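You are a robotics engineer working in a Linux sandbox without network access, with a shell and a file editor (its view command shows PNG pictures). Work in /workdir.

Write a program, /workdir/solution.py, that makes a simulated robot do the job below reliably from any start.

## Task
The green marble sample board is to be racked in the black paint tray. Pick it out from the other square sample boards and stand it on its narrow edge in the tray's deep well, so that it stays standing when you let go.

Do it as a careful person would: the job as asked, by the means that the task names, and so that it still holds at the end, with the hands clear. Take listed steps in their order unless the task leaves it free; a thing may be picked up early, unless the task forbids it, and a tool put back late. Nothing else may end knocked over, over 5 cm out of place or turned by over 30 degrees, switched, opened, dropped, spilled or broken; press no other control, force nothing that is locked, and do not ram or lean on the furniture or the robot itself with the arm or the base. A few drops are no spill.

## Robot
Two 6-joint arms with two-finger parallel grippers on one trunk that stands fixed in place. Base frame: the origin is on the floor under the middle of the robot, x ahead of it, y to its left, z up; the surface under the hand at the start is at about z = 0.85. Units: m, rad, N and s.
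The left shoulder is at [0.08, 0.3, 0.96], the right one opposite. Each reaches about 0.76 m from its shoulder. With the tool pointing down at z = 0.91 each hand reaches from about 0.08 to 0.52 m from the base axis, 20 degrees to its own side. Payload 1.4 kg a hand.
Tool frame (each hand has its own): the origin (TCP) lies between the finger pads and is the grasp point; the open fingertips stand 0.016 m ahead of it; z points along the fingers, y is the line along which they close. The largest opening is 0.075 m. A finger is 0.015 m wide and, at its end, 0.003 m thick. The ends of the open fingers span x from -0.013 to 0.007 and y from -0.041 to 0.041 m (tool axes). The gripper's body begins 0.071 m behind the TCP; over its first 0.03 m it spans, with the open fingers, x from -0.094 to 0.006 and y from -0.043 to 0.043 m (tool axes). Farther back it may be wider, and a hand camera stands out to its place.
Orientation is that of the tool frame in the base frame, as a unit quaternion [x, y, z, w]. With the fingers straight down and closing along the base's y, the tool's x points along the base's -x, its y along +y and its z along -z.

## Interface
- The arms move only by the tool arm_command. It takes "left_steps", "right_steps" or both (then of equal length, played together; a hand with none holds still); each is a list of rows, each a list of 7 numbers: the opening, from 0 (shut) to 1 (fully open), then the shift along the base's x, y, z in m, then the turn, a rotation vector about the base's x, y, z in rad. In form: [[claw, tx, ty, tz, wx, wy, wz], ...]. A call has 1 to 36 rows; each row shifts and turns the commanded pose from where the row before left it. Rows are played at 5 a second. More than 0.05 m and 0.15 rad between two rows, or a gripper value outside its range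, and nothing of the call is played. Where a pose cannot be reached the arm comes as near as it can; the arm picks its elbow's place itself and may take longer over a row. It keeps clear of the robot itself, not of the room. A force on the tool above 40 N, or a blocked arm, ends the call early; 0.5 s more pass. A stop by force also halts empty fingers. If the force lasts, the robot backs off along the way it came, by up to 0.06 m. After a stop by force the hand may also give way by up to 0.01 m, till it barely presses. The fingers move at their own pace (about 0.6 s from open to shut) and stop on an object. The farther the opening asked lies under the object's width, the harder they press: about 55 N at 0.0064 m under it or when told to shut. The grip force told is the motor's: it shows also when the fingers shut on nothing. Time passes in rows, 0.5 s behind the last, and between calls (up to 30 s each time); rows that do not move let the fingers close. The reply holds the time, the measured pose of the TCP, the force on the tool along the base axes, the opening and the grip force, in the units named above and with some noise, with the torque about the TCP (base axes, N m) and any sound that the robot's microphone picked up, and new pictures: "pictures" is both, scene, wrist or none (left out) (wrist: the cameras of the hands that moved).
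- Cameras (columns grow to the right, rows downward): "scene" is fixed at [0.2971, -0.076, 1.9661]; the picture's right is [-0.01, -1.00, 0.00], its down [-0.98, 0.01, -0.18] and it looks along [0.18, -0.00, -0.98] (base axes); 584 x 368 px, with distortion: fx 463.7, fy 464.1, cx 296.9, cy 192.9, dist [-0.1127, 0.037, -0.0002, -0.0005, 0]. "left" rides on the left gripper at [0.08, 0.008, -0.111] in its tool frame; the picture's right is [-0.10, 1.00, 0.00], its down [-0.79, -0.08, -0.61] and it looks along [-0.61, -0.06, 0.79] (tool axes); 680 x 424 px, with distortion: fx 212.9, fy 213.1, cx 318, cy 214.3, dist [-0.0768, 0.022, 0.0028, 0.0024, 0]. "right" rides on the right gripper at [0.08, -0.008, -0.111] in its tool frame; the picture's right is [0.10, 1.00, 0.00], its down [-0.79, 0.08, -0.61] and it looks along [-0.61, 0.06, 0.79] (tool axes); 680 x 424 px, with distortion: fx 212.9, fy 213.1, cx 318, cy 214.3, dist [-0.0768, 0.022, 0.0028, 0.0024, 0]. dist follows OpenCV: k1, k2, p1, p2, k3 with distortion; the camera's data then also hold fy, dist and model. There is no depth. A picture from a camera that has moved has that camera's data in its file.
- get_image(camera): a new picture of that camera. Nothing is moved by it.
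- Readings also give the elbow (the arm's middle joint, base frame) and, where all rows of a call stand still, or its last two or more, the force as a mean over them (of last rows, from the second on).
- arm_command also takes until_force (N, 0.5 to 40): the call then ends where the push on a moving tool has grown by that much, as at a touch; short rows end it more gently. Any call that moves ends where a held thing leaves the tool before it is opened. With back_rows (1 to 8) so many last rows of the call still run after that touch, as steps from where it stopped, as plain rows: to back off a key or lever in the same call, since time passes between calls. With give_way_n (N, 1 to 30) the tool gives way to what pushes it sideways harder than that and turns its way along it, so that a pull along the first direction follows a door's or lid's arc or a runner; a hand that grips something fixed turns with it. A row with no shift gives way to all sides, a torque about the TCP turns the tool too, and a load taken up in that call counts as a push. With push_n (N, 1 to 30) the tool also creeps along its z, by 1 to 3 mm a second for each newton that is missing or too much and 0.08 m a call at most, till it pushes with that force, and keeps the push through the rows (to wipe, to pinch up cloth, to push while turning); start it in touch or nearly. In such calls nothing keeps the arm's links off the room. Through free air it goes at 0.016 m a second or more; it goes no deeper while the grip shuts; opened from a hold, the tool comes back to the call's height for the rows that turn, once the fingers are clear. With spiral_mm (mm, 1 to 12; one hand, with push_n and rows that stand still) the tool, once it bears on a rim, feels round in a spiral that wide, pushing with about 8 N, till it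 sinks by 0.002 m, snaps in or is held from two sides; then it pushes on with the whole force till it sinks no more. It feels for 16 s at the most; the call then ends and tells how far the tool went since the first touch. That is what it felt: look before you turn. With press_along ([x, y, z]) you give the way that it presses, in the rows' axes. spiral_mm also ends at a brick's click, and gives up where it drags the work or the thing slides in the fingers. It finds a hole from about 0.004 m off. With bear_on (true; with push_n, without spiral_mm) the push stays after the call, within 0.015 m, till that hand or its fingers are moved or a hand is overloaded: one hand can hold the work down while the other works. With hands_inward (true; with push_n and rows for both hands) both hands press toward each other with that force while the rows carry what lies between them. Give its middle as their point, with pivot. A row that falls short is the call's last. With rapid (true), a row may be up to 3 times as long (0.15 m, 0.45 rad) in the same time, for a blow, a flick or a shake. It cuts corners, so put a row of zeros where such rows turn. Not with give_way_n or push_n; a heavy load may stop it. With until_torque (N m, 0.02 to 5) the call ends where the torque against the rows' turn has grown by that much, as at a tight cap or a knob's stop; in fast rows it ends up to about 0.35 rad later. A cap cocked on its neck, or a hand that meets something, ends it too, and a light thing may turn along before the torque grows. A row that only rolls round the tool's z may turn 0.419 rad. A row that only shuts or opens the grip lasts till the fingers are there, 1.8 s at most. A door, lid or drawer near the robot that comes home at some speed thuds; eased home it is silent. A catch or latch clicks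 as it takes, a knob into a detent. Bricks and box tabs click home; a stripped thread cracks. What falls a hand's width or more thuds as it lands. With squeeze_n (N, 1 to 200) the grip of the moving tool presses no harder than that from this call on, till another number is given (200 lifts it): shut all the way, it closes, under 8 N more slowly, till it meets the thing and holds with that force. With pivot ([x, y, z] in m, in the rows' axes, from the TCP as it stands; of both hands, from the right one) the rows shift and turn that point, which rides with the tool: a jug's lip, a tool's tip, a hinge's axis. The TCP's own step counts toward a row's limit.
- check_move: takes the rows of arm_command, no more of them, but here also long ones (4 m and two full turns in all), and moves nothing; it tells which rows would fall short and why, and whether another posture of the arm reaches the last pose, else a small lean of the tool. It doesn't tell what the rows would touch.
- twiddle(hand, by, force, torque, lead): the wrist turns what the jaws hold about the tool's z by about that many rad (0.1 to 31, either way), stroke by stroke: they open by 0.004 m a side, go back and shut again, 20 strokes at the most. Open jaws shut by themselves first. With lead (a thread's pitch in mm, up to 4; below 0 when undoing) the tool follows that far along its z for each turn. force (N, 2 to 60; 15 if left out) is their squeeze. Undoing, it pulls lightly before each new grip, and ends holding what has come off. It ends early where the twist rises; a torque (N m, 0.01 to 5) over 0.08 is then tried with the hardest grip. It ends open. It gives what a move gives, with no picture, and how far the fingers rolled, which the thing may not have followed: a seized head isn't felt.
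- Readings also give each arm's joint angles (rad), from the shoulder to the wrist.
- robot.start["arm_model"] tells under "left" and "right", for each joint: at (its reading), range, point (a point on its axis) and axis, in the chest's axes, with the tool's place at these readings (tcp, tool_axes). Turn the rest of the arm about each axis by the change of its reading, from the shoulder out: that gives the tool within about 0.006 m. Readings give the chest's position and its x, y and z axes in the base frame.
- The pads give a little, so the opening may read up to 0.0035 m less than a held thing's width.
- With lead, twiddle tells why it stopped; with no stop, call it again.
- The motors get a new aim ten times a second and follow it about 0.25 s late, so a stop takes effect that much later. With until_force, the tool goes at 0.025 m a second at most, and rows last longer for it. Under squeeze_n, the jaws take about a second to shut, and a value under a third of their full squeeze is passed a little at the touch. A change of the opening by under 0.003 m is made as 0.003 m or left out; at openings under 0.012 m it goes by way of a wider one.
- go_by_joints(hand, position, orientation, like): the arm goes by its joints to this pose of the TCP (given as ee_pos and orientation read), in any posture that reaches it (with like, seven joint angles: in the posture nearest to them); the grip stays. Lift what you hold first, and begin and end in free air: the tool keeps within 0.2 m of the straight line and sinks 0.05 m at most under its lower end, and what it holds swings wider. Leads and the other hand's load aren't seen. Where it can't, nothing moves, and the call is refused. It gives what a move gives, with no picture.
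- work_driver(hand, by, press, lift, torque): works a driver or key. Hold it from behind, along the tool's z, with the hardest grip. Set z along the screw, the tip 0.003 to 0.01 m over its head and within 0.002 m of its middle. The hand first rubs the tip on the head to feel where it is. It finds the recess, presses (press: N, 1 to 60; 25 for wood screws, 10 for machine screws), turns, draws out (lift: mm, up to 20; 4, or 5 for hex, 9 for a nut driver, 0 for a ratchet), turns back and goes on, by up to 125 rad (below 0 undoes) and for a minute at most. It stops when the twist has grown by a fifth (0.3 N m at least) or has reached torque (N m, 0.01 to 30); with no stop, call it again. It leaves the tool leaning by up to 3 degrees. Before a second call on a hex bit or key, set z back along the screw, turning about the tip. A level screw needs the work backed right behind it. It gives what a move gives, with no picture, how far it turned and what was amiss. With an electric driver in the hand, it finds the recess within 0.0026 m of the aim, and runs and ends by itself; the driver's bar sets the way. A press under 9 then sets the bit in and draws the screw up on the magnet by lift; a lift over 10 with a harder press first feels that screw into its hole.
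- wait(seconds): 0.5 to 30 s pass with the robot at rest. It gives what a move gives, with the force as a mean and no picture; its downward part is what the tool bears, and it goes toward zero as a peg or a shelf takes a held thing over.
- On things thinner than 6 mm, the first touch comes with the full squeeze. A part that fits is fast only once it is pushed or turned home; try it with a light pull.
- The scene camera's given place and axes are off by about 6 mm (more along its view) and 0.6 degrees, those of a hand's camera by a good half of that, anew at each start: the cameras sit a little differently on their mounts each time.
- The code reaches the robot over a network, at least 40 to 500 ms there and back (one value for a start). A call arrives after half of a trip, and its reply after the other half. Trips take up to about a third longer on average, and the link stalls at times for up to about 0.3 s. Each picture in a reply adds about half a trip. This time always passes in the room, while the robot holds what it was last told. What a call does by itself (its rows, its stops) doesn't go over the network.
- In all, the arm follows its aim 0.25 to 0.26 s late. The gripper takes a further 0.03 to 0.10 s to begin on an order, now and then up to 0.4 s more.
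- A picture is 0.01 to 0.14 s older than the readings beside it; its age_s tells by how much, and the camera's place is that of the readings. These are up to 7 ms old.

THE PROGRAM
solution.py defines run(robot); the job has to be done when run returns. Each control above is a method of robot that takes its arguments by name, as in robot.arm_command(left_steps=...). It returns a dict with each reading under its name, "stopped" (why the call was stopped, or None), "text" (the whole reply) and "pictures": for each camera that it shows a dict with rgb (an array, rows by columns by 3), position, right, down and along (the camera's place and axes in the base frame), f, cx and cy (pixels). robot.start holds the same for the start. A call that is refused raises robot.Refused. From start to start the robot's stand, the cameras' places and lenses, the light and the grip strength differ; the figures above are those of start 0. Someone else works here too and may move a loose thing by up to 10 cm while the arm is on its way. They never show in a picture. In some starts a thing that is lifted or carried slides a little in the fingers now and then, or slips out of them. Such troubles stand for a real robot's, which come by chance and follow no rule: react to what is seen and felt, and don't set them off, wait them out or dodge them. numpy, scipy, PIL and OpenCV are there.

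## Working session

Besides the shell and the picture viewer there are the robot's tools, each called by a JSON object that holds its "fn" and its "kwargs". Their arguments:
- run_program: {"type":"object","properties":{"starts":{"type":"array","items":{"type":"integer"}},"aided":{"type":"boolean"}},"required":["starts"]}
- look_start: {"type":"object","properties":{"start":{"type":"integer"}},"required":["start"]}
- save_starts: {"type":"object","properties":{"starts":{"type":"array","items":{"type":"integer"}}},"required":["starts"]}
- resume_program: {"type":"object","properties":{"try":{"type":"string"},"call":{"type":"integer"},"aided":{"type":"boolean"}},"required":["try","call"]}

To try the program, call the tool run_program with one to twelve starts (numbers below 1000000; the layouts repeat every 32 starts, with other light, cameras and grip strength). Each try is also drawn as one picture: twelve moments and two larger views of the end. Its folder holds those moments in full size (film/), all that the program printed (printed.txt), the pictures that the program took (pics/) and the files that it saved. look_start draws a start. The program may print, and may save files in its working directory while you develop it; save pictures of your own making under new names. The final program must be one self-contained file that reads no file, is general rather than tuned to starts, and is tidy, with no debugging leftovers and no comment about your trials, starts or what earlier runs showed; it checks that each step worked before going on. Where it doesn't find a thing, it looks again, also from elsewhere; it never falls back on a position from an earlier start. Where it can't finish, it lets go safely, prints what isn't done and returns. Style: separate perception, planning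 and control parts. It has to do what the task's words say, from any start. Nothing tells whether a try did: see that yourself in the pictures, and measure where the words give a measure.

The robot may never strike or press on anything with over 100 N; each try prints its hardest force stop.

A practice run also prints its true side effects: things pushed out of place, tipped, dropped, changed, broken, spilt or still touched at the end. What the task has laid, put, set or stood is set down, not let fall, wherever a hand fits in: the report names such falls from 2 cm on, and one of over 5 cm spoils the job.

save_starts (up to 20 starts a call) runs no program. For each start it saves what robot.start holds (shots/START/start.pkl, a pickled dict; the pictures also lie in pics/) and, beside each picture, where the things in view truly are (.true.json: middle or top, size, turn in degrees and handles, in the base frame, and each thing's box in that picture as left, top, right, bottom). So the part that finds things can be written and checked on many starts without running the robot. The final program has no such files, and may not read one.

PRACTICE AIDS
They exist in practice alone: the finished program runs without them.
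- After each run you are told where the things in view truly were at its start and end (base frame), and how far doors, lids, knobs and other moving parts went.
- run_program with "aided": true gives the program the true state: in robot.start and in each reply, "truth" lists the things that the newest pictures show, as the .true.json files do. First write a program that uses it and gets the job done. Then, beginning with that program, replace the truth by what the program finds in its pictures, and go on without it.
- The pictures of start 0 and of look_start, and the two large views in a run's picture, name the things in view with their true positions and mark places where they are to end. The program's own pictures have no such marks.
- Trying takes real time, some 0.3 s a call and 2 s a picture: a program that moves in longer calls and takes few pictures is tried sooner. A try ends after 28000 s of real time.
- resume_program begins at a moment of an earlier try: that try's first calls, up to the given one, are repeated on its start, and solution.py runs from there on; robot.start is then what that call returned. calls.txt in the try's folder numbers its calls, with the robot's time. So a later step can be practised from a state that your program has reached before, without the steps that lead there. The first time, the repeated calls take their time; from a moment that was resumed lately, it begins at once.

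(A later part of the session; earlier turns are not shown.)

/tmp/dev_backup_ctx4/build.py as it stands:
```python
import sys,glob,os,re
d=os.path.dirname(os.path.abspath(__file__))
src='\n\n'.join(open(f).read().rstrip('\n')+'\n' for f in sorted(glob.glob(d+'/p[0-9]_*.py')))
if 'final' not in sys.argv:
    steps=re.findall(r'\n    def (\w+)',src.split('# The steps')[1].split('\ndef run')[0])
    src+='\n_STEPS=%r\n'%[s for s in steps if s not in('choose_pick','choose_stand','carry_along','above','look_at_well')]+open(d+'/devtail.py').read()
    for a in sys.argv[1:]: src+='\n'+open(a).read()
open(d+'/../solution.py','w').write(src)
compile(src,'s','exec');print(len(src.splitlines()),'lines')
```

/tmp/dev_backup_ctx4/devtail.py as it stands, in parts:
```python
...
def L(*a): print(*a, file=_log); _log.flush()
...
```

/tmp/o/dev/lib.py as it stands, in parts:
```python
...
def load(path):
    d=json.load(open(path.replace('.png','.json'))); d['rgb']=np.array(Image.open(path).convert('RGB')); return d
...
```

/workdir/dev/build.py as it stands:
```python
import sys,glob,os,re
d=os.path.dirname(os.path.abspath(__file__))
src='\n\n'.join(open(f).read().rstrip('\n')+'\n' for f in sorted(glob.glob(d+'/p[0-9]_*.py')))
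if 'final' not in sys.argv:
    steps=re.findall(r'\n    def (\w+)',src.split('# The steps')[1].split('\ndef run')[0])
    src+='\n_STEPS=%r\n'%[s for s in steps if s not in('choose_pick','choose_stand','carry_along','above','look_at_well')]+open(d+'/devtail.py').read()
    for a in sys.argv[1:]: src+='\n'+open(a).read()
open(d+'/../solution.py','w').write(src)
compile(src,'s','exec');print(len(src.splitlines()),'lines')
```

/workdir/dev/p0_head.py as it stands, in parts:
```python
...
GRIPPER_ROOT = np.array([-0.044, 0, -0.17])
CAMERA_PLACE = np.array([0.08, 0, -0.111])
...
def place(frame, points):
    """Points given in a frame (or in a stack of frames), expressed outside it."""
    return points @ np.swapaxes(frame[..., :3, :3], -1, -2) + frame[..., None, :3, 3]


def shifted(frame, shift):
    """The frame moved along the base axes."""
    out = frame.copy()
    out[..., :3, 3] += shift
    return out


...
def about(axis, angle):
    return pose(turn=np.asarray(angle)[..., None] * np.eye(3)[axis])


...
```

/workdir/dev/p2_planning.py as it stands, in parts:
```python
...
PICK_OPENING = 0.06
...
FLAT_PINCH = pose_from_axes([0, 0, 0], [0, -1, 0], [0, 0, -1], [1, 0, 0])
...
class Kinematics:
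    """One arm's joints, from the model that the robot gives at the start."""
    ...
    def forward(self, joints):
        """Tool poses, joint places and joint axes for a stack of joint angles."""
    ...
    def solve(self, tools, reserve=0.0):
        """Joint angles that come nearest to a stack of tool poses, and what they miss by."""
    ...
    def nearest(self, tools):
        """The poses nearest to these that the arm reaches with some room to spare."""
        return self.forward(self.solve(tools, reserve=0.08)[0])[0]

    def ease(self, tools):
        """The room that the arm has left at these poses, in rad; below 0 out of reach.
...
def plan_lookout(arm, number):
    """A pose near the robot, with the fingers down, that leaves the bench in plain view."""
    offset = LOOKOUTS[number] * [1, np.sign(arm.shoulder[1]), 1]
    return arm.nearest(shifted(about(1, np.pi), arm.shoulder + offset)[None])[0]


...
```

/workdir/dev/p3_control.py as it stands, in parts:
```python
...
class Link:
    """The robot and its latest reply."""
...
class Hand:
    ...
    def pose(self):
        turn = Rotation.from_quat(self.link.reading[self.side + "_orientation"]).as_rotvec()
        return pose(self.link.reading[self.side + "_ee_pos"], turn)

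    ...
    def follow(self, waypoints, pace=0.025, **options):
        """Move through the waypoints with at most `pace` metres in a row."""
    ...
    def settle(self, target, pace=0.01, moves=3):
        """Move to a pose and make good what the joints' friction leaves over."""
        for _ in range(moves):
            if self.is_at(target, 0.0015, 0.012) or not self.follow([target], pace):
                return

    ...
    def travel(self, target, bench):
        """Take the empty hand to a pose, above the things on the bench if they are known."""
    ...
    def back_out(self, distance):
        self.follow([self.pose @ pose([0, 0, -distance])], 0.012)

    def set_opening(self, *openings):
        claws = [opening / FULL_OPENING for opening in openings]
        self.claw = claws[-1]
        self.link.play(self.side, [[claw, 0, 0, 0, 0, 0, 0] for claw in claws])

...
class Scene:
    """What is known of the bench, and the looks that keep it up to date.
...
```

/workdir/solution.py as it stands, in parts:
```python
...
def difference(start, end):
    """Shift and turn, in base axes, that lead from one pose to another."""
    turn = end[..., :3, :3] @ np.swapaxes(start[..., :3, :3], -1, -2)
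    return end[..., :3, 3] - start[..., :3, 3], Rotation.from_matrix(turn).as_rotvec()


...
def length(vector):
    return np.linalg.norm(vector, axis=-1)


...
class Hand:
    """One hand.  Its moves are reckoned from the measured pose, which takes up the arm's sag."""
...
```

{"fn": "run_program", "kwargs": {"starts": [55,71,108,109,113,114,132,139], "aided": true}}

```text
start 55: the program ran to its end; ended at 85 s after 50 calls; force stops 0; side effects: none; picture: runs/029_start55/film.png
truly, at the start (base frame, m): green marble sample middle [0.46, 0.1, 0.895], turned -90.0 degrees; paint tray middle [0.55, -0.3, 0.882], turned -90.0 degrees; white marble sample middle [0.49, 0.1, 0.877], turned -75.0 degrees; black marble sample middle [0.5, 0.1, 0.859], turned -90.0 degrees; long stirring stick middle [0.72, 0.4, 0.854], turned -90.0 degrees; rough sample board middle [0.63, 0.59, 0.859], turned -90.0 degrees
truly, at the end (base frame, m): green marble sample middle [0.549, -0.204, 0.929], turned -180.0 degrees; paint tray middle [0.55, -0.3, 0.882], turned -90.0 degrees; white marble sample middle [0.49, 0.1, 0.877], turned -75.0 degrees; black marble sample middle [0.5, 0.1, 0.859], turned -90.0 degrees; rough sample board middle [0.63, 0.59, 0.859], turned -90.0 degrees
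Done: the green board stands on its edge in the tray's well.

start 71: the program ran to its end; ended at 86 s after 52 calls; force stops 0; side effects: none; picture: runs/029_start71/film.png
truly, at the start (base frame, m): green marble sample middle [0.51, 0.1, 0.895], turned -90.0 degrees; paint tray middle [0.6, -0.3, 0.882], turned -90.0 degrees; white marble sample middle [0.54, 0.1, 0.877], turned -75.0 degrees; black marble sample middle [0.55, 0.1, 0.859], turned -90.0 degrees; long stirring stick middle [0.77, 0.4, 0.854], turned -90.0 degrees; rough sample board middle [0.68, 0.59, 0.859], turned -90.0 degrees
truly, at the end (base frame, m): green marble sample middle [0.598, -0.206, 0.929], turned 180.0 degrees; paint tray middle [0.6, -0.3, 0.882], turned -90.0 degrees; white marble sample middle [0.541, 0.1, 0.877], turned -75.0 degrees; black marble sample middle [0.55, 0.1, 0.859], turned -90.0 degrees
Done: the green board stands on its edge in the tray's well.

start 108: the program ran to its end; ended at 78 s after 44 calls; force stops 0; side effects: none; picture: runs/029_start108/film.png
truly, at the start (base frame, m): green marble sample middle [0.41, 0.1, 0.895], turned -90.0 degrees; paint tray middle [0.5, -0.3, 0.882], turned -90.0 degrees; white marble sample middle [0.44, 0.1, 0.877], turned -75.0 degrees; black marble sample middle [0.45, 0.1, 0.859], turned -90.0 degrees; long stirring stick middle [0.67, 0.4, 0.854], turned -90.0 degrees; rough sample board middle [0.58, 0.59, 0.859], turned -90.0 degrees
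truly, at the end (base frame, m): green marble sample middle [0.502, -0.201, 0.929], turned -180.0 degrees; paint tray middle [0.5, -0.3, 0.882], turned -90.0 degrees; white marble sample middle [0.443, 0.101, 0.877], turned -73.0 degrees; rough sample board middle [0.58, 0.59, 0.859], turned -90.0 degrees; black marble sample middle [0.45, 0.1, 0.859], turned -90.0 degrees; long stirring stick middle [0.67, 0.4, 0.854], turned -90.0 degrees
Done: the green board stands on its edge in the tray's well.

start 109: the program ran to its end; ended at 77 s after 46 calls; force stops 0; side effects: none; picture: runs/029_start109/film.png
truly, at the start (base frame, m): green marble sample middle [0.41, 0.15, 0.895], turned -90.0 degrees; paint tray middle [0.5, -0.25, 0.882], turned -90.0 degrees; white marble sample middle [0.44, 0.15, 0.877], turned -75.0 degrees; black marble sample middle [0.45, 0.15, 0.859], turned -90.0 degrees; long stirring stick middle [0.67, 0.45, 0.854], turned -90.0 degrees; rough sample board middle [0.58, 0.64, 0.859], turned -90.0 degrees
truly, at the end (base frame, m): green marble sample middle [0.497, -0.153, 0.929], turned -180.0 degrees; paint tray middle [0.502, -0.249, 0.882], turned -90.0 degrees; white marble sample middle [0.44, 0.15, 0.877], turned -75.0 degrees; black marble sample middle [0.45, 0.15, 0.859], turned -90.0 degrees; rough sample board middle [0.58, 0.64, 0.859], turned -90.0 degrees; long stirring stick middle [0.67, 0.45, 0.854], turned -90.0 degrees
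Done: the green board stands on its edge in the tray's well.

start 113: the program ran to its end; ended at 75 s after 43 calls; force stops 0; side effects: none; picture: runs/029_start113/film.png
truly, at the start (base frame, m): green marble sample middle [0.41, 0.1, 0.895], turned -90.0 degrees; paint tray middle [0.5, -0.3, 0.882], turned -90.0 degrees; white marble sample middle [0.44, 0.1, 0.877], turned -75.0 degrees; black marble sample middle [0.45, 0.1, 0.859], turned -90.0 degrees; long stirring stick middle [0.67, 0.4, 0.854], turned -90.0 degrees; rough sample board middle [0.58, 0.59, 0.859], turned -90.0 degrees
truly, at the end (base frame, m): green marble sample middle [0.495, -0.207, 0.929], turned 180.0 degrees; paint tray middle [0.5, -0.3, 0.882], turned -90.0 degrees; rough sample board middle [0.58, 0.59, 0.859], turned -90.0 degrees; white marble sample middle [0.44, 0.1, 0.877], turned -75.0 degrees; black marble sample middle [0.45, 0.1, 0.859], turned -90.0 degrees; long stirring stick middle [0.67, 0.4, 0.854], turned -90.0 degrees
Done: the green board stands on its edge in the tray's well.

start 114: the program ran to its end; ended at 77 s after 40 calls; force stops 0; side effects: none; picture: runs/029_start114/film.png
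truly, at the start (base frame, m): green marble sample middle [0.41, 0.15, 0.895], turned -90.0 degrees; paint tray middle [0.5, -0.25, 0.882], turned -90.0 degrees; white marble sample middle [0.44, 0.15, 0.877], turned -75.0 degrees; black marble sample middle [0.45, 0.15, 0.859], turned -90.0 degrees; long stirring stick middle [0.67, 0.45, 0.854], turned -90.0 degrees; rough sample board middle [0.58, 0.64, 0.859], turned -90.0 degrees
truly, at the end (base frame, m): green marble sample middle [0.493, -0.152, 0.929], turned -180.0 degrees; paint tray middle [0.5, -0.25, 0.882], turned -90.0 degrees; white marble sample middle [0.44, 0.15, 0.877], turned -75.0 degrees; black marble sample middle [0.45, 0.15, 0.859], turned -90.0 degrees; rough sample board middle [0.58, 0.64, 0.859], turned -90.0 degrees; long stirring stick middle [0.67, 0.45, 0.854], turned -90.0 degrees
Done: the green board stands on its edge in the tray's well.

start 132: the program ran to its end; ended at 70 s after 42 calls; force stops 0; side effects: none; picture: runs/029_start132/film.png
truly, at the start (base frame, m): green marble sample middle [0.46, 0.1, 0.895], turned -90.0 degrees; paint tray middle [0.55, -0.3, 0.882], turned -90.0 degrees; white marble sample middle [0.49, 0.1, 0.877], turned -75.0 degrees; black marble sample middle [0.5, 0.1, 0.859], turned -90.0 degrees; long stirring stick middle [0.72, 0.4, 0.854], turned -90.0 degrees; rough sample board middle [0.63, 0.59, 0.859], turned -90.0 degrees
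truly, at the end (base frame, m): green marble sample middle [0.541, -0.204, 0.929], turned -180.0 degrees; paint tray middle [0.55, -0.3, 0.882], turned -90.0 degrees; white marble sample middle [0.49, 0.1, 0.877], turned -75.0 degrees; black marble sample middle [0.5, 0.1, 0.859], turned -90.0 degrees; rough sample board middle [0.63, 0.59, 0.859], turned -90.0 degrees
Done: the green board stands on its edge in the tray's well.

start 139: the program ran to its end; ended at 74 s after 42 calls; force stops 0; side effects: none; picture: runs/029_start139/film.png
truly, at the start (base frame, m): green marble sample middle [0.46, 0.1, 0.895], turned -90.0 degrees; paint tray middle [0.55, -0.3, 0.882], turned -90.0 degrees; white marble sample middle [0.49, 0.1, 0.877], turned -75.0 degrees; black marble sample middle [0.5, 0.1, 0.859], turned -90.0 degrees; long stirring stick middle [0.72, 0.4, 0.854], turned -90.0 degrees; rough sample board middle [0.63, 0.59, 0.859], turned -90.0 degrees
truly, at the end (base frame, m): green marble sample middle [0.548, -0.202, 0.929], turned 180.0 degrees; paint tray middle [0.554, -0.3, 0.882], turned -91.0 degrees; white marble sample middle [0.49, 0.1, 0.877], turned -75.0 degrees; black marble sample middle [0.5, 0.1, 0.859], turned -90.0 degrees; rough sample board middle [0.63, 0.59, 0.859], turned -90.0 degrees
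Done: the green board stands on its edge in the tray's well.
```

```bash
cd /workdir/dev; cat > x_stale.py <<'EOF'
# the remembered tray is 7-10 cm off: once after the survey, and all through the first carry
import hashlib
_off=[None]; _k=[0]
_sv=Scene.survey
def _survey(self):
    r=_sv(self)
    if _off[0] is None:
        g=np.random.default_rng(int(hashlib.md5(self.link.robot.start['pictures']['scene']['rgb'].tobytes()).hexdigest(),16)%2**32)
        a=g.uniform(0,2*np.pi); _off[0]=g.uniform(0.07,0.1)*np.array([np.cos(a),np.sin(a),0])
        L('!! stale',_off[0]); self.overhead.tray=shifted(self.overhead.tray,_off[0])
    return r
Scene.survey=_survey
_lc=Scene.look_for_changes
def _look(self,with_board):
    _lc(self,with_board)
    if not with_board:
        _k[0]+=1
        if _k[0]==1: self.overhead.tray=shifted(self.overhead.tray,_off[0])
Scene.look_for_changes=_look
EOF
python3 build.py x_stale.py
```

```text
1539 lines
```

{"fn": "run_program", "kwargs": {"starts": [230,231,232,233,234,235,236,237], "aided": true}}

```text
start 230: the program ran to its end; ended at 118 s after 59 calls; force stops 0; side effects: none; picture: runs/030_start230/film.png
truly, at the start (base frame, m): green marble sample middle [0.41, 0.15, 0.895], turned -90.0 degrees; paint tray middle [0.5, -0.25, 0.882], turned -90.0 degrees; white marble sample middle [0.44, 0.15, 0.877], turned -75.0 degrees; black marble sample middle [0.45, 0.15, 0.859], turned -90.0 degrees; long stirring stick middle [0.67, 0.45, 0.854], turned -90.0 degrees; rough sample board middle [0.58, 0.64, 0.859], turned -90.0 degrees
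truly, at the end (base frame, m): green marble sample middle [0.501, -0.152, 0.929], turned -180.0 degrees; paint tray middle [0.5, -0.25, 0.882], turned -90.0 degrees; white marble sample middle [0.44, 0.15, 0.877], turned -75.0 degrees; black marble sample middle [0.45, 0.15, 0.859], turned -90.0 degrees; rough sample board middle [0.58, 0.64, 0.859], turned -90.0 degrees; long stirring stick middle [0.67, 0.45, 0.854], turned -90.0 degrees
Attempt 1: no edge of the green board can be gripped.
Done: the green board stands on its edge in the tray's well.

start 231: the program ran to its end; ended at 76 s after 47 calls; force stops 0; side effects: none; picture: runs/030_start231/film.png
truly, at the start (base frame, m): green marble sample middle [0.51, 0.1, 0.895], turned -90.0 degrees; paint tray middle [0.6, -0.3, 0.882], turned -90.0 degrees; white marble sample middle [0.54, 0.1, 0.877], turned -75.0 degrees; black marble sample middle [0.55, 0.1, 0.859], turned -90.0 degrees; long stirring stick middle [0.77, 0.4, 0.854], turned -90.0 degrees; rough sample board middle [0.68, 0.59, 0.859], turned -90.0 degrees
truly, at the end (base frame, m): green marble sample middle [0.594, -0.205, 0.929], turned -180.0 degrees; paint tray middle [0.6, -0.3, 0.882], turned -90.0 degrees; white marble sample middle [0.544, 0.1, 0.877], turned -73.0 degrees; black marble sample middle [0.55, 0.1, 0.859], turned -90.0 degrees
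Done: the green board stands on its edge in the tray's well.

start 232: the program ran to its end; ended at 81 s after 47 calls; force stops 0; side effects: none; picture: runs/030_start232/film.png
truly, at the start (base frame, m): green marble sample middle [0.41, 0.2, 0.895], turned -90.0 degrees; paint tray middle [0.5, -0.2, 0.882], turned -90.0 degrees; white marble sample middle [0.44, 0.2, 0.877], turned -75.0 degrees; black marble sample middle [0.45, 0.2, 0.859], turned -90.0 degrees; long stirring stick middle [0.67, 0.5, 0.854], turned -90.0 degrees; rough sample board middle [0.58, 0.69, 0.859], turned -90.0 degrees
truly, at the end (base frame, m): green marble sample middle [0.5, -0.102, 0.929], turned 179.0 degrees; paint tray middle [0.5, -0.2, 0.882], turned -90.0 degrees; white marble sample middle [0.441, 0.2, 0.877], turned -74.0 degrees; black marble sample middle [0.45, 0.2, 0.859], turned -90.0 degrees; long stirring stick middle [0.67, 0.5, 0.854], turned -90.0 degrees; rough sample board middle [0.58, 0.69, 0.859], turned -90.0 degrees
Done: the green board stands on its edge in the tray's well.

start 233: the program ran to its end; ended at 82 s after 48 calls; force stops 0; side effects: none; picture: runs/030_start233/film.png
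truly, at the start (base frame, m): green marble sample middle [0.46, 0.25, 0.895], turned -90.0 degrees; paint tray middle [0.55, -0.15, 0.882], turned -90.0 degrees; white marble sample middle [0.49, 0.25, 0.877], turned -75.0 degrees; black marble sample middle [0.5, 0.25, 0.859], turned -90.0 degrees
truly, at the end (base frame, m): green marble sample middle [0.552, -0.053, 0.929], turned 88.0 degrees; paint tray middle [0.55, -0.15, 0.882], turned -90.0 degrees; white marble sample middle [0.49, 0.25, 0.877], turned -75.0 degrees; black marble sample middle [0.5, 0.25, 0.859], turned -90.0 degrees
Done: the green board stands on its edge in the tray's well.

start 234: the program ran to its end; ended at 77 s after 48 calls; force stops 0; side effects: none; picture: runs/030_start234/film.png
truly, at the start (base frame, m): green marble sample middle [0.46, 0.15, 0.895], turned -90.0 degrees; paint tray middle [0.55, -0.25, 0.882], turned -90.0 degrees; white marble sample middle [0.49, 0.15, 0.877], turned -75.0 degrees; black marble sample middle [0.5, 0.15, 0.859], turned -90.0 degrees; long stirring stick middle [0.72, 0.45, 0.854], turned -90.0 degrees; rough sample board middle [0.63, 0.64, 0.859], turned -90.0 degrees
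truly, at the end (base frame, m): green marble sample middle [0.553, -0.15, 0.929], turned -179.0 degrees; paint tray middle [0.551, -0.25, 0.882], turned -90.0 degrees; white marble sample middle [0.49, 0.15, 0.877], turned -75.0 degrees; black marble sample middle [0.5, 0.15, 0.859], turned -90.0 degrees; rough sample board middle [0.63, 0.64, 0.859], turned -90.0 degrees
Done: the green board stands on its edge in the tray's well.

start 235: the program ran to its end; ended at 88 s after 52 calls; force stops 0; side effects: none; picture: runs/030_start235/film.png
truly, at the start (base frame, m): green marble sample middle [0.46, 0.1, 0.895], turned -90.0 degrees; paint tray middle [0.55, -0.3, 0.882], turned -90.0 degrees; white marble sample middle [0.49, 0.1, 0.877], turned -75.0 degrees; black marble sample middle [0.5, 0.1, 0.859], turned -90.0 degrees; long stirring stick middle [0.72, 0.4, 0.854], turned -90.0 degrees; rough sample board middle [0.63, 0.59, 0.859], turned -90.0 degrees
truly, at the end (base frame, m): green marble sample middle [0.556, -0.199, 0.929], turned -180.0 degrees; paint tray middle [0.55, -0.3, 0.882], turned -90.0 degrees; white marble sample middle [0.49, 0.1, 0.877], turned -75.0 degrees; black marble sample middle [0.5, 0.1, 0.859], turned -90.0 degrees; rough sample board middle [0.63, 0.59, 0.859], turned -90.0 degrees
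Done: the green board stands on its edge in the tray's well.

start 236: the program ran to its end; ended at 88 s after 49 calls; force stops 0; side effects: none; picture: runs/030_start236/film.png
truly, at the start (base frame, m): green marble sample middle [0.41, 0.1, 0.895], turned -90.0 degrees; paint tray middle [0.5, -0.3, 0.882], turned -90.0 degrees; white marble sample middle [0.44, 0.1, 0.877], turned -75.0 degrees; black marble sample middle [0.45, 0.1, 0.859], turned -90.0 degrees; long stirring stick middle [0.67, 0.4, 0.854], turned -90.0 degrees; rough sample board middle [0.58, 0.59, 0.859], turned -90.0 degrees
truly, at the end (base frame, m): green marble sample middle [0.499, -0.202, 0.929], turned -180.0 degrees; paint tray middle [0.5, -0.3, 0.882], turned -90.0 degrees; white marble sample middle [0.44, 0.1, 0.877], turned -75.0 degrees; rough sample board middle [0.58, 0.59, 0.859], turned -90.0 degrees; black marble sample middle [0.45, 0.1, 0.859], turned -90.0 degrees; long stirring stick middle [0.67, 0.4, 0.854], turned -90.0 degrees
Done: the green board stands on its edge in the tray's well.

start 237: the program ran to its end; ended at 88 s after 48 calls; force stops 0; side effects: none; picture: runs/030_start237/film.png
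truly, at the start (base frame, m): green marble sample middle [0.41, 0.15, 0.895], turned -90.0 degrees; paint tray middle [0.5, -0.25, 0.882], turned -90.0 degrees; white marble sample middle [0.44, 0.15, 0.877], turned -75.0 degrees; black marble sample middle [0.45, 0.15, 0.859], turned -90.0 degrees; long stirring stick middle [0.67, 0.45, 0.854], turned -90.0 degrees; rough sample board middle [0.58, 0.64, 0.859], turned -90.0 degrees
truly, at the end (base frame, m): green marble sample middle [0.463, -0.154, 0.929], turned -180.0 degrees; paint tray middle [0.5, -0.25, 0.882], turned -90.0 degrees; white marble sample middle [0.448, 0.15, 0.877], turned -72.0 degrees; black marble sample middle [0.451, 0.15, 0.859], turned -90.0 degrees; rough sample board middle [0.58, 0.64, 0.859], turned -90.0 degrees; long stirring stick middle [0.67, 0.45, 0.854], turned -90.0 degrees
Done: the green board stands on its edge in the tray's well.
```

```bash
cd /workdir/runs; for k in 230 233 237; do echo "### $k"; grep "stale\|pick\|setback\|grasp\|stand \|scene tray" 030_start$k/log.txt | cut -c1-150 | head -22; done
```

```text
### 230
    scene tray [ 502 -242  850]r[ 0.   0.  -0.4]
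!! stale [-0.0474  0.0665  0.    ]
    pick ('[-37  41   8]r[-93.2  53.8 -42. ]', np.float64(0.044))
    scene tray [ 515 -257  850]r[ 0.   0.  -0.4]
    pick None
!! setback no edge of the green board can be gripped
    scene tray [ 502 -243  850]r[ 0.   0.  -0.4]
    pick ('[-41 -42   9]r[-89.3  62.5 -48.8]', np.float64(0.040999999999999995))
    scene tray [ 515 -257  850]r[ 0.   0.  -0.4]
    pick ('[-49 -55  11]r[-93.2  53.8 -42. ]', np.float64(0.03199999999999999))
    grasp [-52 -56  -5]r[-81.5  48.3 -47.5] depth 0.0292 board [407 167 973]r[-0.4 10.3  1.9]
    scene tray [ 515 -257  850]r[ 0.   0.  -0.4]
    stand [ 0 96 79]r[ 69.3  69.3 -69.3]
    scene tray [ 494 -232  850]r[ 0.   0.  -0.5]
    stand [ 0 96 79]r[ 69.3  69.3 -69.3]
    scene tray None
    stand [ 0 96 79]r[ 69.3  69.3 -69.3]
    grasp [-53 -57  -4]r[-81.6  47.9 -47. ] depth 0.0288 board [ 464 -135 1053]r[ 69.2  69.8 -69.7]
    stand [ 0 96 79]r[ 69.3  69.3 -69.3]
    grasp [-53 -57  -4]r[-81.6  47.8 -46.8] depth 0.0282 board [ 507 -153  989]r[ 71.3  69.8 -68.4]
    grasp [-54 -55  -4]r[-81.   48.9 -47.9] depth 0.0301 board [ 510 -152  955]r[ 72.7  67.3 -65.7]
    grasp [-53 -57  -4]r[-81.5  47.8 -46.9] depth 0.0283 board [ 511 -151  936]r[ 71.3  69.2 -67.3]
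### 233
    scene tray [ 548 -140  850]r[0.  0.  0.2]
!! stale [0.0816 0.0478 0.    ]
    pick ('[-45 -16  10]r[ 42.9 117.9  92.1]', np.float64(0.03799999999999999))
    scene tray [ 548 -140  850]r[0.  0.  0.2]
    pick ('[-57 -52  12]r[ 42.9 117.9  92.1]', np.float64(0.02599999999999998))
    grasp [-57 -55  -1]r[ 37.  104.5 105.2] depth 0.0303 board [469 251 925]r[-11.6  13.4  -0.6]
    scene tray [ 547 -140  850]r[0.  0.  0.3]
    stand [-18  96  79]r[-90.   0.   0.]
    scene tray [ 547 -140  850]r[0.  0.  0.3]
    stand [ 0 96 79]r[-90.   0.   0.]
    scene tray [ 547 -140  850]r[0.  0.  0.3]
    stand [ 0 96 79]r[-90.   0.   0.]
    grasp [-58 -56  -1]r[ 39.1 102.9 103.5] depth 0.0294 board [ 548  -43 1049]r[-88.1  -0.3   1.7]
    stand [ 0 96 79]r[-90.   0.   0.]
    grasp [-58 -55  -1]r[ 39.2 102.9 103.4] depth 0.0296 board [545 -61 959]r[-90.7   5.    1.2]
    grasp [-58 -55  -1]r[ 39.  102.9 103.5] depth 0.0299 board [549 -61 936]r[-89.3   3.9  -0.8]
    grasp [-58 -55   0]r[ 39.3 102.8 103.5] depth 0.0297 board [554 -59 922]r[-88.5   3.1  -1.5]
### 237
    scene tray [ 493 -255  850]r[0.  0.  0.3]
!! stale [-0.0709  0.0469  0.    ]
    pick ('[-38  -6   8]r[-89.3  62.5 -48.8]', np.float64(0.044))
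    scene tray [ 501 -262  850]r[0.  0.  0.2]
    pick ('[-50 -54  11]r[-89.3  62.5 -48.8]', np.float64(0.03199999999999999))
    pick ('[-47 -54  10]r[-89.3  62.5 -48.8]', np.float64(0.03499999999999999))
    grasp [-61 -50   2]r[-76.7  56.5 -56.2] depth 0.0283 board [429 163 967]r[ 2.7 12.3  1.9]
    scene tray [ 501 -262  850]r[0.  0.  0.2]
    stand [ 0 96 79]r[ 69.3  69.3 -69.3]
    scene tray [ 493 -255  850]r[0.  0.  0.3]
    stand [-18  96  79]r[ 69.3  69.3 -69.3]
    scene tray [ 493 -255  850]r[0.  0.  0.3]
    stand [-18  96  79]r[ 69.3  69.3 -69.3]
    grasp [-62 -50   1]r[-76.5  56.6 -56.2] depth 0.0274 board [ 475 -160 1055]r[ 74.7  59.5 -59.1]
    stand [-33  96  79]r[ 69.3  69.3 -69.3]
    grasp [-62 -50   1]r[-76.7  56.6 -56.2] depth 0.0274 board [ 482 -153  996]r[ 72.8  67.2 -66.9]
    grasp [-61 -50   1]r[-76.6  56.5 -56.5] depth 0.0280 board [ 479 -151  940]r[ 70.8  68.2 -68.2]
    grasp [-61 -50   2]r[-76.5  56.7 -56.7] depth 0.0281 board [ 477 -149  924]r[ 71.1  67.9 -67.3]
```

```bash
cd /workdir/runs; sed -n '/== approach/,/setback/p' 030_start230/log.txt | grep -v "   T " | cut -c1-220 | head -16;  sed -n '/setback/,/== grip/p' 030_start230/log.txt | grep  "    board" | cut -c1-220
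```

```text
== approach
== go_to_board
  #6 t11.8 r n1 cmd[0 0 0][0. 0. 0.] p[ 0.28   -0.4203  0.9908] w0.0599 g0.1 F[0.2, -0.4, -1.1] 
    pick ('[-37  41   8]r[-93.2  53.8 -42. ]', np.float64(0.044))
  #7 t22.6 r n36 cmd[ 48 591   4][-44.9 -45.3  89.5] p[0.3284 0.1697 0.998 ] w0.0599 g0.0 F[0.6, -8.7, -0.8] 
  #8 t23.8 r n3 cmd[-43  27  -1][ 0.6 -3.5  3.7] p[0.2996 0.187  0.9997] w0.0599 g0.0 F[0.2, -7.5, 0.6]  right hand out of reach, approached as far as the arm can
  #9 get_image {'camera': 'scene'}
    scene tray [ 515 -257  850]r[ 0.   0.  -0.4]
    scene board [416 155 895]r[ 0.   0.  -0.3]
  #10 get_image {'camera': 'right'}
    fit board s0.02 share1.00 n113 e6 moved[-10   9   6]r[3.5 0.6 0.2]
    board [406 165 901]r[ 3.5  0.6 -0.1] tips [[-84, 33, 120], [-99, 29, 63]] sup ['[-21   4 -18]r[-0.   0.  -5.4]', '[  0   0 -36]r[-0.   0.  -7.4]']
  #11 t26.5 r n7 cmd[-25  19 -62][ 3.4 -2.9  0.7] p[0.2996 0.1871 0.9998] w0.0599 g0.1 F[0.5, -7.3, -0.3]  right hand out of reach, approached as far as the arm can
  #12 get_image {'camera': 'right'}
    fit board s0.006 share1.00 n113 e6 moved[0 0 0]r[-0.  0.  0.]
    board [405 165 901]r[ 3.5  0.6 -0.1] tips [[-84, 33, 120], [-99, 29, 63]] sup ['[-21   2 -18]r[ 0.  -0.  -5.7]', '[  0   0 -36]r[ 0.   0.  -7.1]']
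    board [406 166 902]r[ 3.3  0.4 -0.3] tips [[-98, -42, 112], [-130, -43, 61]] sup ['[ 12   8 -18]r[ 0.   0.  25.4]', '[ 26  11 -36]r[ 0.   0.  10.5]']
    board [405 163 906]r[3.8 0.3 0.2] tips [[-105, -31, 49], [-118, -33, -9]] sup ['[ 31  -3 -18]r[ 0.  -0.  12.8]', '[ 40   1 -36]r[0. 0. 0.]']
```

```bash
cd /workdir/dev; cat > x_why.py <<'EOF'
_fo=Hand.follow
def _follow(self,waypoints,*a,**k):
    ok=_fo(self,waypoints,*a,**k)
    if not ok:
        rows=[]
        near=int(np.argmin([length(difference(self.pose,w)[0])+0.2*length(difference(self.pose,w)[1]) for w in waypoints]))
        ws=list(waypoints[near:])
        for s,e in zip([self.pose,*ws],ws):
            sh,t=difference(s,e); rows.append([self.claw,*sh.tolist(),*t.tolist()])
        L('!! why',len(waypoints),near,self.link.robot.r.check_move(**{self.side+'_steps':rows[:36]})['text'][:230])
    return ok
Hand.follow=_follow
EOF
python3 build.py x_stale.py x_why.py; cp ../solution.py /tmp/stale_why.py; python3 build.py x_why.py; for d in ../runs/023_* ../runs/029_* ../runs/030_* ../runs/027_*; do n=$(grep -c "out of reach" $d/log.txt); [ $n -gt 0 ] && echo -n "${d##*/}:$n "; done
```

```text
1552 lines
1532 lines
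023_start201:2 023_start203:1 023_start210:2 023_start211:1 029_start132:1 029_start139:1 029_start55:1 029_start71:1 030_start230:3 030_start231:1 030_start232:2 030_start233:2 030_start234:1 030_start235:1 030_start237:1 027_start222:3 027_start225:4 027_start226:3 
```

{"fn": "run_program", "kwargs": {"starts": [201,203,210,211], "aided": true}}

```text
start 201: the program ran to its end; ended at 88 s after 54 calls; force stops 0; side effects: none; picture: runs/031_start201/film.png
truly, at the start (base frame, m): green marble sample middle [0.46, 0.25, 0.895], turned -90.0 degrees; paint tray middle [0.55, -0.15, 0.882], turned -90.0 degrees; white marble sample middle [0.49, 0.25, 0.877], turned -75.0 degrees; black marble sample middle [0.5, 0.25, 0.859], turned -90.0 degrees
truly, at the end (base frame, m): green marble sample middle [0.533, -0.054, 0.929], turned 179.0 degrees; paint tray middle [0.55, -0.15, 0.882], turned -90.0 degrees; white marble sample middle [0.495, 0.251, 0.877], turned -73.0 degrees; black marble sample middle [0.5, 0.25, 0.859], turned -90.0 degrees
Done: the green board stands on its edge in the tray's well.

start 203: the program ran to its end; ended at 106 s after 49 calls; force stops 0; side effects: none; picture: runs/031_start203/film.png
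truly, at the start (base frame, m): green marble sample middle [0.46, 0.1, 0.895], turned -90.0 degrees; paint tray middle [0.55, -0.3, 0.882], turned -90.0 degrees; white marble sample middle [0.49, 0.1, 0.877], turned -75.0 degrees; black marble sample middle [0.5, 0.1, 0.859], turned -90.0 degrees; long stirring stick middle [0.72, 0.4, 0.854], turned -90.0 degrees; rough sample board middle [0.63, 0.59, 0.859], turned -90.0 degrees
truly, at the end (base frame, m): green marble sample middle [0.547, -0.205, 0.929], turned 180.0 degrees; paint tray middle [0.55, -0.3, 0.882], turned -90.0 degrees; white marble sample middle [0.491, 0.1, 0.877], turned -74.0 degrees; black marble sample middle [0.5, 0.1, 0.859], turned -90.0 degrees; rough sample board middle [0.63, 0.59, 0.859], turned -90.0 degrees
Done: the green board stands on its edge in the tray's well.

start 210: the program ran to its end; ended at 78 s after 43 calls; force stops 0; side effects: none; picture: runs/031_start210/film.png
truly, at the start (base frame, m): green marble sample middle [0.41, 0.15, 0.895], turned -90.0 degrees; paint tray middle [0.5, -0.25, 0.882], turned -90.0 degrees; white marble sample middle [0.44, 0.15, 0.877], turned -75.0 degrees; black marble sample middle [0.45, 0.15, 0.859], turned -90.0 degrees; long stirring stick middle [0.67, 0.45, 0.854], turned -90.0 degrees; rough sample board middle [0.58, 0.64, 0.859], turned -90.0 degrees
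truly, at the end (base frame, m): green marble sample middle [0.497, -0.15, 0.929], turned 180.0 degrees; paint tray middle [0.5, -0.25, 0.882], turned -90.0 degrees; white marble sample middle [0.443, 0.151, 0.877], turned -73.0 degrees; black marble sample middle [0.45, 0.15, 0.859], turned -90.0 degrees; rough sample board middle [0.58, 0.64, 0.859], turned -90.0 degrees; long stirring stick middle [0.67, 0.45, 0.854], turned -90.0 degrees
Done: the green board stands on its edge in the tray's well.

start 211: the program ran to its end; ended at 89 s after 44 calls; force stops 0; side effects: none; picture: runs/031_start211/film.png
truly, at the start (base frame, m): green marble sample middle [0.46, 0.15, 0.895], turned -90.0 degrees; paint tray middle [0.55, -0.25, 0.882], turned -90.0 degrees; white marble sample middle [0.49, 0.15, 0.877], turned -75.0 degrees; black marble sample middle [0.5, 0.15, 0.859], turned -90.0 degrees; long stirring stick middle [0.72, 0.45, 0.854], turned -90.0 degrees; rough sample board middle [0.63, 0.64, 0.859], turned -90.0 degrees
truly, at the end (base frame, m): green marble sample middle [0.547, -0.155, 0.929], turned 180.0 degrees; paint tray middle [0.55, -0.25, 0.882], turned -90.0 degrees; white marble sample middle [0.49, 0.15, 0.877], turned -75.0 degrees; black marble sample middle [0.5, 0.15, 0.859], turned -90.0 degrees; rough sample board middle [0.63, 0.64, 0.859], turned -90.0 degrees
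Done: the green board stands on its edge in the tray's well.
```

```bash
cd /workdir/runs; grep -B2 "why" 031_*/log.txt | grep -v "   T \|^--" | cut -c1-330
```

```text
031_start201/log.txt-  #28 t56.0 r n12 cmd[ 20 -19  21][ 44.5  14.1 -46. ] p[ 0.467  -0.0444  1.0902] w0.0176 g53.9 F[-3.1, -1.7, -2.9]  right hand out of reach, approached as far as the arm can
031_start201/log.txt:!! why 6 2 every row is in reach
031_start201/log.txt-  #32 t61.7 r n6 cmd[ 6  3 -2][11.8  2.9 -9.3] p[ 0.4688 -0.0323  1.1081] w0.0176 g54.4 F[0.8, 1.8, -1.9]  right hand out of reach, approached as far as the arm can
031_start201/log.txt:!! why 6 0 every row is in reach
031_start203/log.txt-  #27 t64.0 r n12 cmd[  9 -32   5][ 42.2  16.6 -52.5] p[ 0.5056 -0.205   1.0979] w0.0178 g55.8 F[1.9, 0.8, 0.4]  right hand out of reach, approached as far as the arm can
031_start203/log.txt:!! why 6 3 every row is in reach
```

```bash
cd /workdir/dev; cp /tmp/stale_why.py ../solution.py; cd ../runs; grep -h "out of reach" -B0 023_start201/log.txt 023_start210/log.txt 027_start22[256]/log.txt 030_start23[23]/log.txt | cut -c1-110
```

```text
  #11 t25.8 r n6 cmd[ 24 -11 -69][ 1.3 -8.3 -8.5] p[0.3195 0.2237 0.9964] w0.0601 g0.0 F[-0.8, -4.7, -0.7]  ri
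--
  #30 t55.9 r n12 cmd[ 15 -23  16][ 42.8  15.5 -46.1] p[ 0.4667 -0.0468  1.0876] w0.0176 g53.7 F[3.0, 3.0, -0.
--
  #10 t24.3 r n8 cmd[  0  17 -72][  4.2 -12.2   4.5] p[0.2831 0.1208 0.9757] w0.06 g0.0 F[1.7, -8.0, -0.8]  ri
--
  #32 t55.8 r n12 cmd[ 14 -32  19][ 38.5  19.7 -42.2] p[ 0.4497 -0.15    1.107 ] w0.0178 g55.1 F[6.4, 3.7, 3.4
--
  #13 t19.1 l n8 cmd[-7  2 90][0. 0. 0.] p[0.3122 0.2134 1.0481] w0.0751 g0.0 F[-3.9, 2.1, -4.0]  left hand ou
  #14 t20.1 r n8 cmd[-7 -2 90][0. 0. 0.] p[ 0.3132 -0.2151  1.0487] w0.0751 g0.1 F[-3.8, -0.7, -2.4]  right ha
--
  #58 t96.3 r n8 cmd[-43   0  79][0. 0. 0.] p[ 0.3158 -0.152   1.1352] w0.0748 g0.1 F[-2.0, -2.5, -3.1]  right
--
  #13 t17.0 l n8 cmd[-6  2 90][0. 0. 0.] p[0.3114 0.2209 1.0484] w0.0751 g0.1 F[-2.6, 1.7, -2.8]  left hand ou
  #14 t18.2 r n8 cmd[-7 -2 90][0. 0. 0.] p[ 0.3127 -0.2154  1.0508] w0.0751 g0.1 F[-1.8, -1.2, -1.7]  right ha
--
  #22 t39.5 r n6 cmd[ -9  20 -49][ -0.2 -20.1   1. ] p[0.2789 0.1558 0.9996] w0.0598 g0.0 F[-0.4, 3.6, 2.6]  r
--
  #54 t86.2 r n8 cmd[-47   0  76][0. 0. 0.] p[ 0.3014 -0.0972  1.1361] w0.0748 g0.0 F[-1.5, -4.6, -4.7]  right
--
  #34 t63.0 r n12 cmd[  6 -36  -7][ 43.   15.5 -52.3] p[ 0.5051 -0.0499  1.0939] w0.0177 g51.5 F[1.6, 2.8, 0.6
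--
  #37 t67.7 r n6 cmd[-8  5 15][ 11.4  -0.  -10.6] p[ 0.4879 -0.046   1.1036] w0.0177 g50.4 F[-2.1, -1.4, -3.5]
--
  #48 t82.0 r n10 cmd[0 0 0][0. 0. 0.] p[ 0.501  -0.0572  0.9805] w0.0207 g0.2 F[-0.4, -1.0, -1.5]  right hand
--
  #8 t22.8 r n2 cmd[-19  13  -1][ 0.3 -1.7  2.2] p[0.2886 0.1627 0.995 ] w0.06 g0.0 F[0.7, 7.9, 1.1]  right ha
--
  #11 t25.3 r n6 cmd[-16  16 -57][  3.6 -10.7  -0.2] p[0.2884 0.1629 0.9947] w0.06 g0.0 F[0.6, -2.3, -1.2]  ri
--
  #29 t55.5 r n12 cmd[-1 -9  0][-45.6 -11.6   0. ] p[ 0.5123 -0.0027  1.0937] w0.0176 g53.9 F[-1.1, -1.7, -2.3
--
  #33 t61.9 r n6 cmd[ 8  0 -6][-4.6  2.  -1.6] p[ 0.4903 -0.0463  1.1057] w0.0176 g53.6 F[-0.7, -0.8, -2.6]  r
```

{"fn": "run_program", "kwargs": {"starts": [230,232], "aided": true}}

```text
start 230: the program ran to its end; ended at 114 s after 57 calls; force stops 0; side effects: none; picture: runs/032_start230/film.png
truly, at the start (base frame, m): green marble sample middle [0.41, 0.15, 0.895], turned -90.0 degrees; paint tray middle [0.5, -0.25, 0.882], turned -90.0 degrees; white marble sample middle [0.44, 0.15, 0.877], turned -75.0 degrees; black marble sample middle [0.45, 0.15, 0.859], turned -90.0 degrees; long stirring stick middle [0.67, 0.45, 0.854], turned -90.0 degrees; rough sample board middle [0.58, 0.64, 0.859], turned -90.0 degrees
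truly, at the end (base frame, m): green marble sample middle [0.501, -0.153, 0.929], turned -180.0 degrees; paint tray middle [0.5, -0.25, 0.882], turned -90.0 degrees; white marble sample middle [0.44, 0.15, 0.877], turned -75.0 degrees; black marble sample middle [0.45, 0.15, 0.859], turned -90.0 degrees; rough sample board middle [0.58, 0.64, 0.859], turned -90.0 degrees; long stirring stick middle [0.67, 0.45, 0.854], turned -90.0 degrees
Attempt 1: no edge of the green board can be gripped.
Done: the green board stands on its edge in the tray's well.

start 232: the program ran to its end; ended at 85 s after 50 calls; force stops 0; side effects: none; picture: runs/032_start232/film.png
truly, at the start (base frame, m): green marble sample middle [0.41, 0.2, 0.895], turned -90.0 degrees; paint tray middle [0.5, -0.2, 0.882], turned -90.0 degrees; white marble sample middle [0.44, 0.2, 0.877], turned -75.0 degrees; black marble sample middle [0.45, 0.2, 0.859], turned -90.0 degrees; long stirring stick middle [0.67, 0.5, 0.854], turned -90.0 degrees; rough sample board middle [0.58, 0.69, 0.859], turned -90.0 degrees
truly, at the end (base frame, m): green marble sample middle [0.5, -0.104, 0.929], turned 179.0 degrees; paint tray middle [0.5, -0.2, 0.882], turned -90.0 degrees; white marble sample middle [0.441, 0.2, 0.877], turned -74.0 degrees; black marble sample middle [0.45, 0.2, 0.859], turned -90.0 degrees; long stirring stick middle [0.67, 0.5, 0.854], turned -90.0 degrees; rough sample board middle [0.58, 0.69, 0.859], turned -90.0 degrees
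Done: the green board stands on its edge in the tray's well.
```

```bash
cd /workdir/runs; grep -B2 "why" 032_*/log.txt | grep -v "   T \|^--" | cut -c1-330
```

```text
032_start230/log.txt-  #7 t23.1 r n36 cmd[ 48 591   5][-45.  -45.2  89.5] p[0.3277 0.1696 1.001 ] w0.0599 g0.2 F[-1.0, -14.9, -2.7] 
032_start230/log.txt-  #8 t24.2 r n3 cmd[-43  27  -1][ 0.6 -3.5  3.7] p[0.2995 0.1876 1.0019] w0.0599 g0.0 F[1.3, -13.3, -1.7]  right hand out of reach, approached as far as the arm can
032_start230/log.txt:!! why 22 20 right hand would fall short: row 1 (row 1: the arm would meet the other arm; short by 0.019 m and 0.035 rad; no clear posture reaches the last pose from here; it does with the tool turned by [0.07, 0.0, 0.262] rad about the base a
032_start230/log.txt-    board [405 165 901]r[ 3.4  0.6 -0.1] tips [[-84, 33, 123], [-99, 29, 65]] sup ['[-21  -4 -18]r[-0.  -0.  -5.6]', '[  0   0 -36]r[-0. -0.  0.]']
032_start230/log.txt-  #11 t27.3 r n6 cmd[-25  18 -64][ 2.9 -2.6  1.1] p[0.2998 0.1875 1.002 ] w0.0599 g0.2 F[-0.6, -6.4, -0.2]  right hand out of reach, approached as far as the arm can
032_start230/log.txt:!! why 2 0 right hand would fall short: row 1 (row 1: the arm would meet the other arm; short by 0.036 m and 0.07 rad; no clear posture reaches the last pose from here; it does with the tool turned by [0.052, -0.017, 0.262] rad about the bas
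032_start230/log.txt-== withdraw
032_start230/log.txt-  #13 t31.8 r n8 cmd[-87   0  24][0. 0. 0.] p[0.2998 0.1876 1.0019] w0.0599 g0.1 F[0.1, -6.2, 0.3]  right hand out of reach, approached as far as the arm can
032_start230/log.txt:!! why 1 0 right hand would fall short: row 1 (row 1: the arm would meet the other arm; short by 0.09 m and 0.0 rad; no clear posture reaches the last pose from here; it does with the tool turned by [0.07, 0.0, 0.244] rad about the base axes
032_start232/log.txt-  #7 t22.5 r n36 cmd[ 13 580   3][-40.4 -38.9  90. ] p[0.2928 0.1602 1.0006] w0.06 g0.0 F[-0.2, -12.0, -1.0] 
032_start232/log.txt-  #8 t23.4 r n2 cmd[-20  13  -1][ 0.3 -1.7  2.2] p[0.2889 0.1642 0.9965] w0.06 g0.1 F[1.1, -2.7, -1.1]  right hand out of reach, approached as far as the arm can
032_start232/log.txt:!! why 22 21 right hand would fall short: row 1 (row 1: the arm would meet the other arm; short by 0.017 m and 0.035 rad; no clear posture reaches the last pose from here; it does with the tool turned by [0.07, 0.192, 0.175] rad about the base
032_start232/log.txt-    board [404 209 904]r[3.6 1.4 0.1] tips [[-91, -35, 114], [-114, -38, 59]] sup ['[ 29  -1 -18]r[ 0.   0.  14.7]', '[ 39   0 -36]r[0. 0. 1.]']
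032_start232/log.txt-  #11 t26.3 r n6 cmd[-17  14 -59][  3.5 -10.4   0.1] p[0.2888 0.1643 0.9966] w0.06 g0.2 F[0.6, -1.1, 0.5]  right hand out of reach, approached as far as the arm can
032_start232/log.txt:!! why 2 0 right hand would fall short: row 1, 2 (row 1: the arm would meet the other arm; short by 0.025 m and 0.07 rad; no clear posture reaches the last pose from here; it does with the tool turned by [0.052, 0.175, 0.192] rad about the b
```

```bash
cd /workdir/dev; cat > x_probe.py <<'EOF'
import pickle
def run(robot):
    link=Link(robot); hand=Hand(link,'right'); left=Hand(link,'left'); hand.set_opening(PICK_OPENING)
    hand.back_out(0.09); left.back_out(0.09)
    left.travel(plan_lookout(left.arm,0),None)
    def P(p,yaw,pitch): return pose(p)@about(2,yaw)@about(1,pitch)@FLAT_PINCH
    hand.follow([P([0.40,-0.1,1.02],0.3,0.7)],0.03)
    hand.settle(P([0.38,0.08,1.0],0.4,0.4))
    res=[]
    for k in range(2):
        if k:
            left.travel(left.arm.nearest((pose([0.12,0.53,0.99],[0,0,0.9])@about(1,np.pi))[None])[0],None)
        rng=np.random.default_rng(0); out=[]
        for _ in range(220):
            T=P([rng.uniform(0.25,0.36),rng.uniform(0.1,0.27),rng.uniform(0.9,1.03)],rng.uniform(-0.2,0.7),rng.uniform(0.2,0.8))
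            if hand.arm.ease(T[None])[0]<0.03: continue
            s,t=difference(hand.pose,T); n=6
            r=robot.check_move(right_steps=[[hand.claw,*(s/n).tolist(),*(t/n).tolist()]]*n)
            out.append((hand.pose,T,r['text']))
        res.append(out); print(left.pose[:3,3],link.reading['left_elbow'],len(out),sum('other arm' in o[2] for o in out),sum('body' in o[2] for o in out))
    pickle.dump(res,open('probe.pkl','wb'))
EOF
python3 build.py x_probe.py
```

```text
1541 lines
```

{"fn": "run_program", "kwargs": {"starts": [0], "aided": true}}

```text
start 0: the program ran to its end; ended at 58 s after 341 calls; force stops 0; side effects: none; picture: runs/033_start0/film.png
truly, at the start (base frame, m): green marble sample middle [0.51, 0.1, 0.895], turned -90.0 degrees; paint tray middle [0.6, -0.3, 0.882], turned -90.0 degrees; white marble sample middle [0.54, 0.1, 0.877], turned -75.0 degrees; black marble sample middle [0.55, 0.1, 0.859], turned -90.0 degrees; long stirring stick middle [0.77, 0.4, 0.854], turned -90.0 degrees; rough sample board middle [0.68, 0.59, 0.859], turned -90.0 degrees
truly, at the end (base frame, m): green marble sample middle [0.51, 0.1, 0.895], turned -90.0 degrees; paint tray middle [0.6, -0.3, 0.882], turned -90.0 degrees; white marble sample middle [0.54, 0.1, 0.877], turned -75.0 degrees; black marble sample middle [0.55, 0.1, 0.859], turned -90.0 degrees
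[0.2828 0.4193 0.9936] [0.096, 0.316, 1.2229] 166 13 0
[0.1189 0.5328 0.9911] [0.069, 0.328, 1.224] 166 6 0
```

```bash
cd /workdir/dev; cat > t_probe2.py <<'EOF'
from lib import *
import re
res=pickle.load(open('../runs/033_start0/probe.pkl','rb'))
arm=Kinematics(pickle.load(open('../shots/0/start.pkl','rb')),'right')
for out in res:
    Ts=np.array([T for _,T,_ in out]); bad=np.array(['other arm' in t for _,_,t in out])
    j,_=arm.solve(Ts); _,pts,_=arm.forward(j)
    base=np.array([0.08,0.3])
    cam=place(Ts,CAMERA_PLACE[None])[:,0]; root=place(Ts,GRIPPER_ROOT[None])[:,0]
    F=np.column_stack([length(p[:,:2]-base) for p in (cam,root,pts[:,3],pts[:,4])])
    print('bad');
    for k in np.flatnonzero(bad): print(Ts[k,:3,3],F[k],'cam',cam[k],re.search(r'short by (\S+)',out[k][2]).group(1))
    print('ok min',np.sort(F[~bad],axis=0)[:5].T)
EOF
python3 t_probe2.py
```

```text
bad
[0.267 0.177 1.004] [0.219 0.083 0.11  0.052] cam [0.159 0.096 1.029] 0.025
[0.251 0.221 0.993] [0.22  0.094 0.135 0.064] cam [0.194 0.112 1.053] 0.024
[0.284 0.222 1.017] [0.201 0.066 0.104 0.053] cam [0.189 0.131 1.055] 0.029
[0.27  0.227 0.911] [0.2   0.065 0.099 0.044] cam [0.185 0.13  0.958] 0.003
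[0.279 0.247 0.935] [0.218 0.085 0.125 0.068] cam [0.223 0.136 0.992] 0.016
[0.251 0.223 0.988] [0.22  0.093 0.132 0.064] cam [0.197 0.114 1.052] 0.026
[0.253 0.213 0.929] [0.222 0.093 0.124 0.065] cam [0.196 0.11  0.998] 0.023
[0.272 0.258 0.926] [0.193 0.06  0.092 0.049] cam [0.206 0.153 0.985] 0.037
[0.264 0.205 0.935] [0.21  0.077 0.119 0.048] cam [0.171 0.11  0.969] 0.03
[0.28  0.196 0.984] [0.203 0.066 0.091 0.047] cam [0.17  0.118 1.008] 0.026
[0.291 0.26  0.946] [0.186 0.055 0.09  0.055] cam [0.205 0.162 0.987] 0.025
[0.25  0.207 0.939] [0.228 0.109 0.163 0.082] cam [0.181 0.095 0.977] 0.008
[0.295 0.252 1.012] [0.207 0.073 0.111 0.065] cam [0.22  0.147 1.058] 0.019
ok min [[0.21  0.215 0.217 0.231 0.235]
 [0.084 0.086 0.098 0.098 0.102]
 [0.11  0.111 0.12  0.122 0.131]
 [0.068 0.082 0.083 0.086 0.087]]
bad
[0.267 0.177 1.004] [0.219 0.083 0.11  0.052] cam [0.159 0.096 1.029] 0.012
[0.251 0.221 0.993] [0.22  0.094 0.135 0.064] cam [0.194 0.112 1.053] 0.007
[0.27  0.227 0.911] [0.2   0.065 0.099 0.044] cam [0.185 0.13  0.958] 0.017
[0.251 0.223 0.988] [0.22  0.093 0.132 0.064] cam [0.197 0.114 1.052] 0.005
[0.272 0.258 0.926] [0.193 0.06  0.092 0.049] cam [0.206 0.153 0.985] 0.005
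[0.264 0.205 0.935] [0.21  0.077 0.119 0.048] cam [0.171 0.11  0.969] 0.018
ok min [[0.186 0.201 0.203 0.207 0.21 ]
 [0.055 0.066 0.066 0.073 0.084]
 [0.09  0.091 0.104 0.11  0.111]
 [0.047 0.053 0.055 0.065 0.065]]
```

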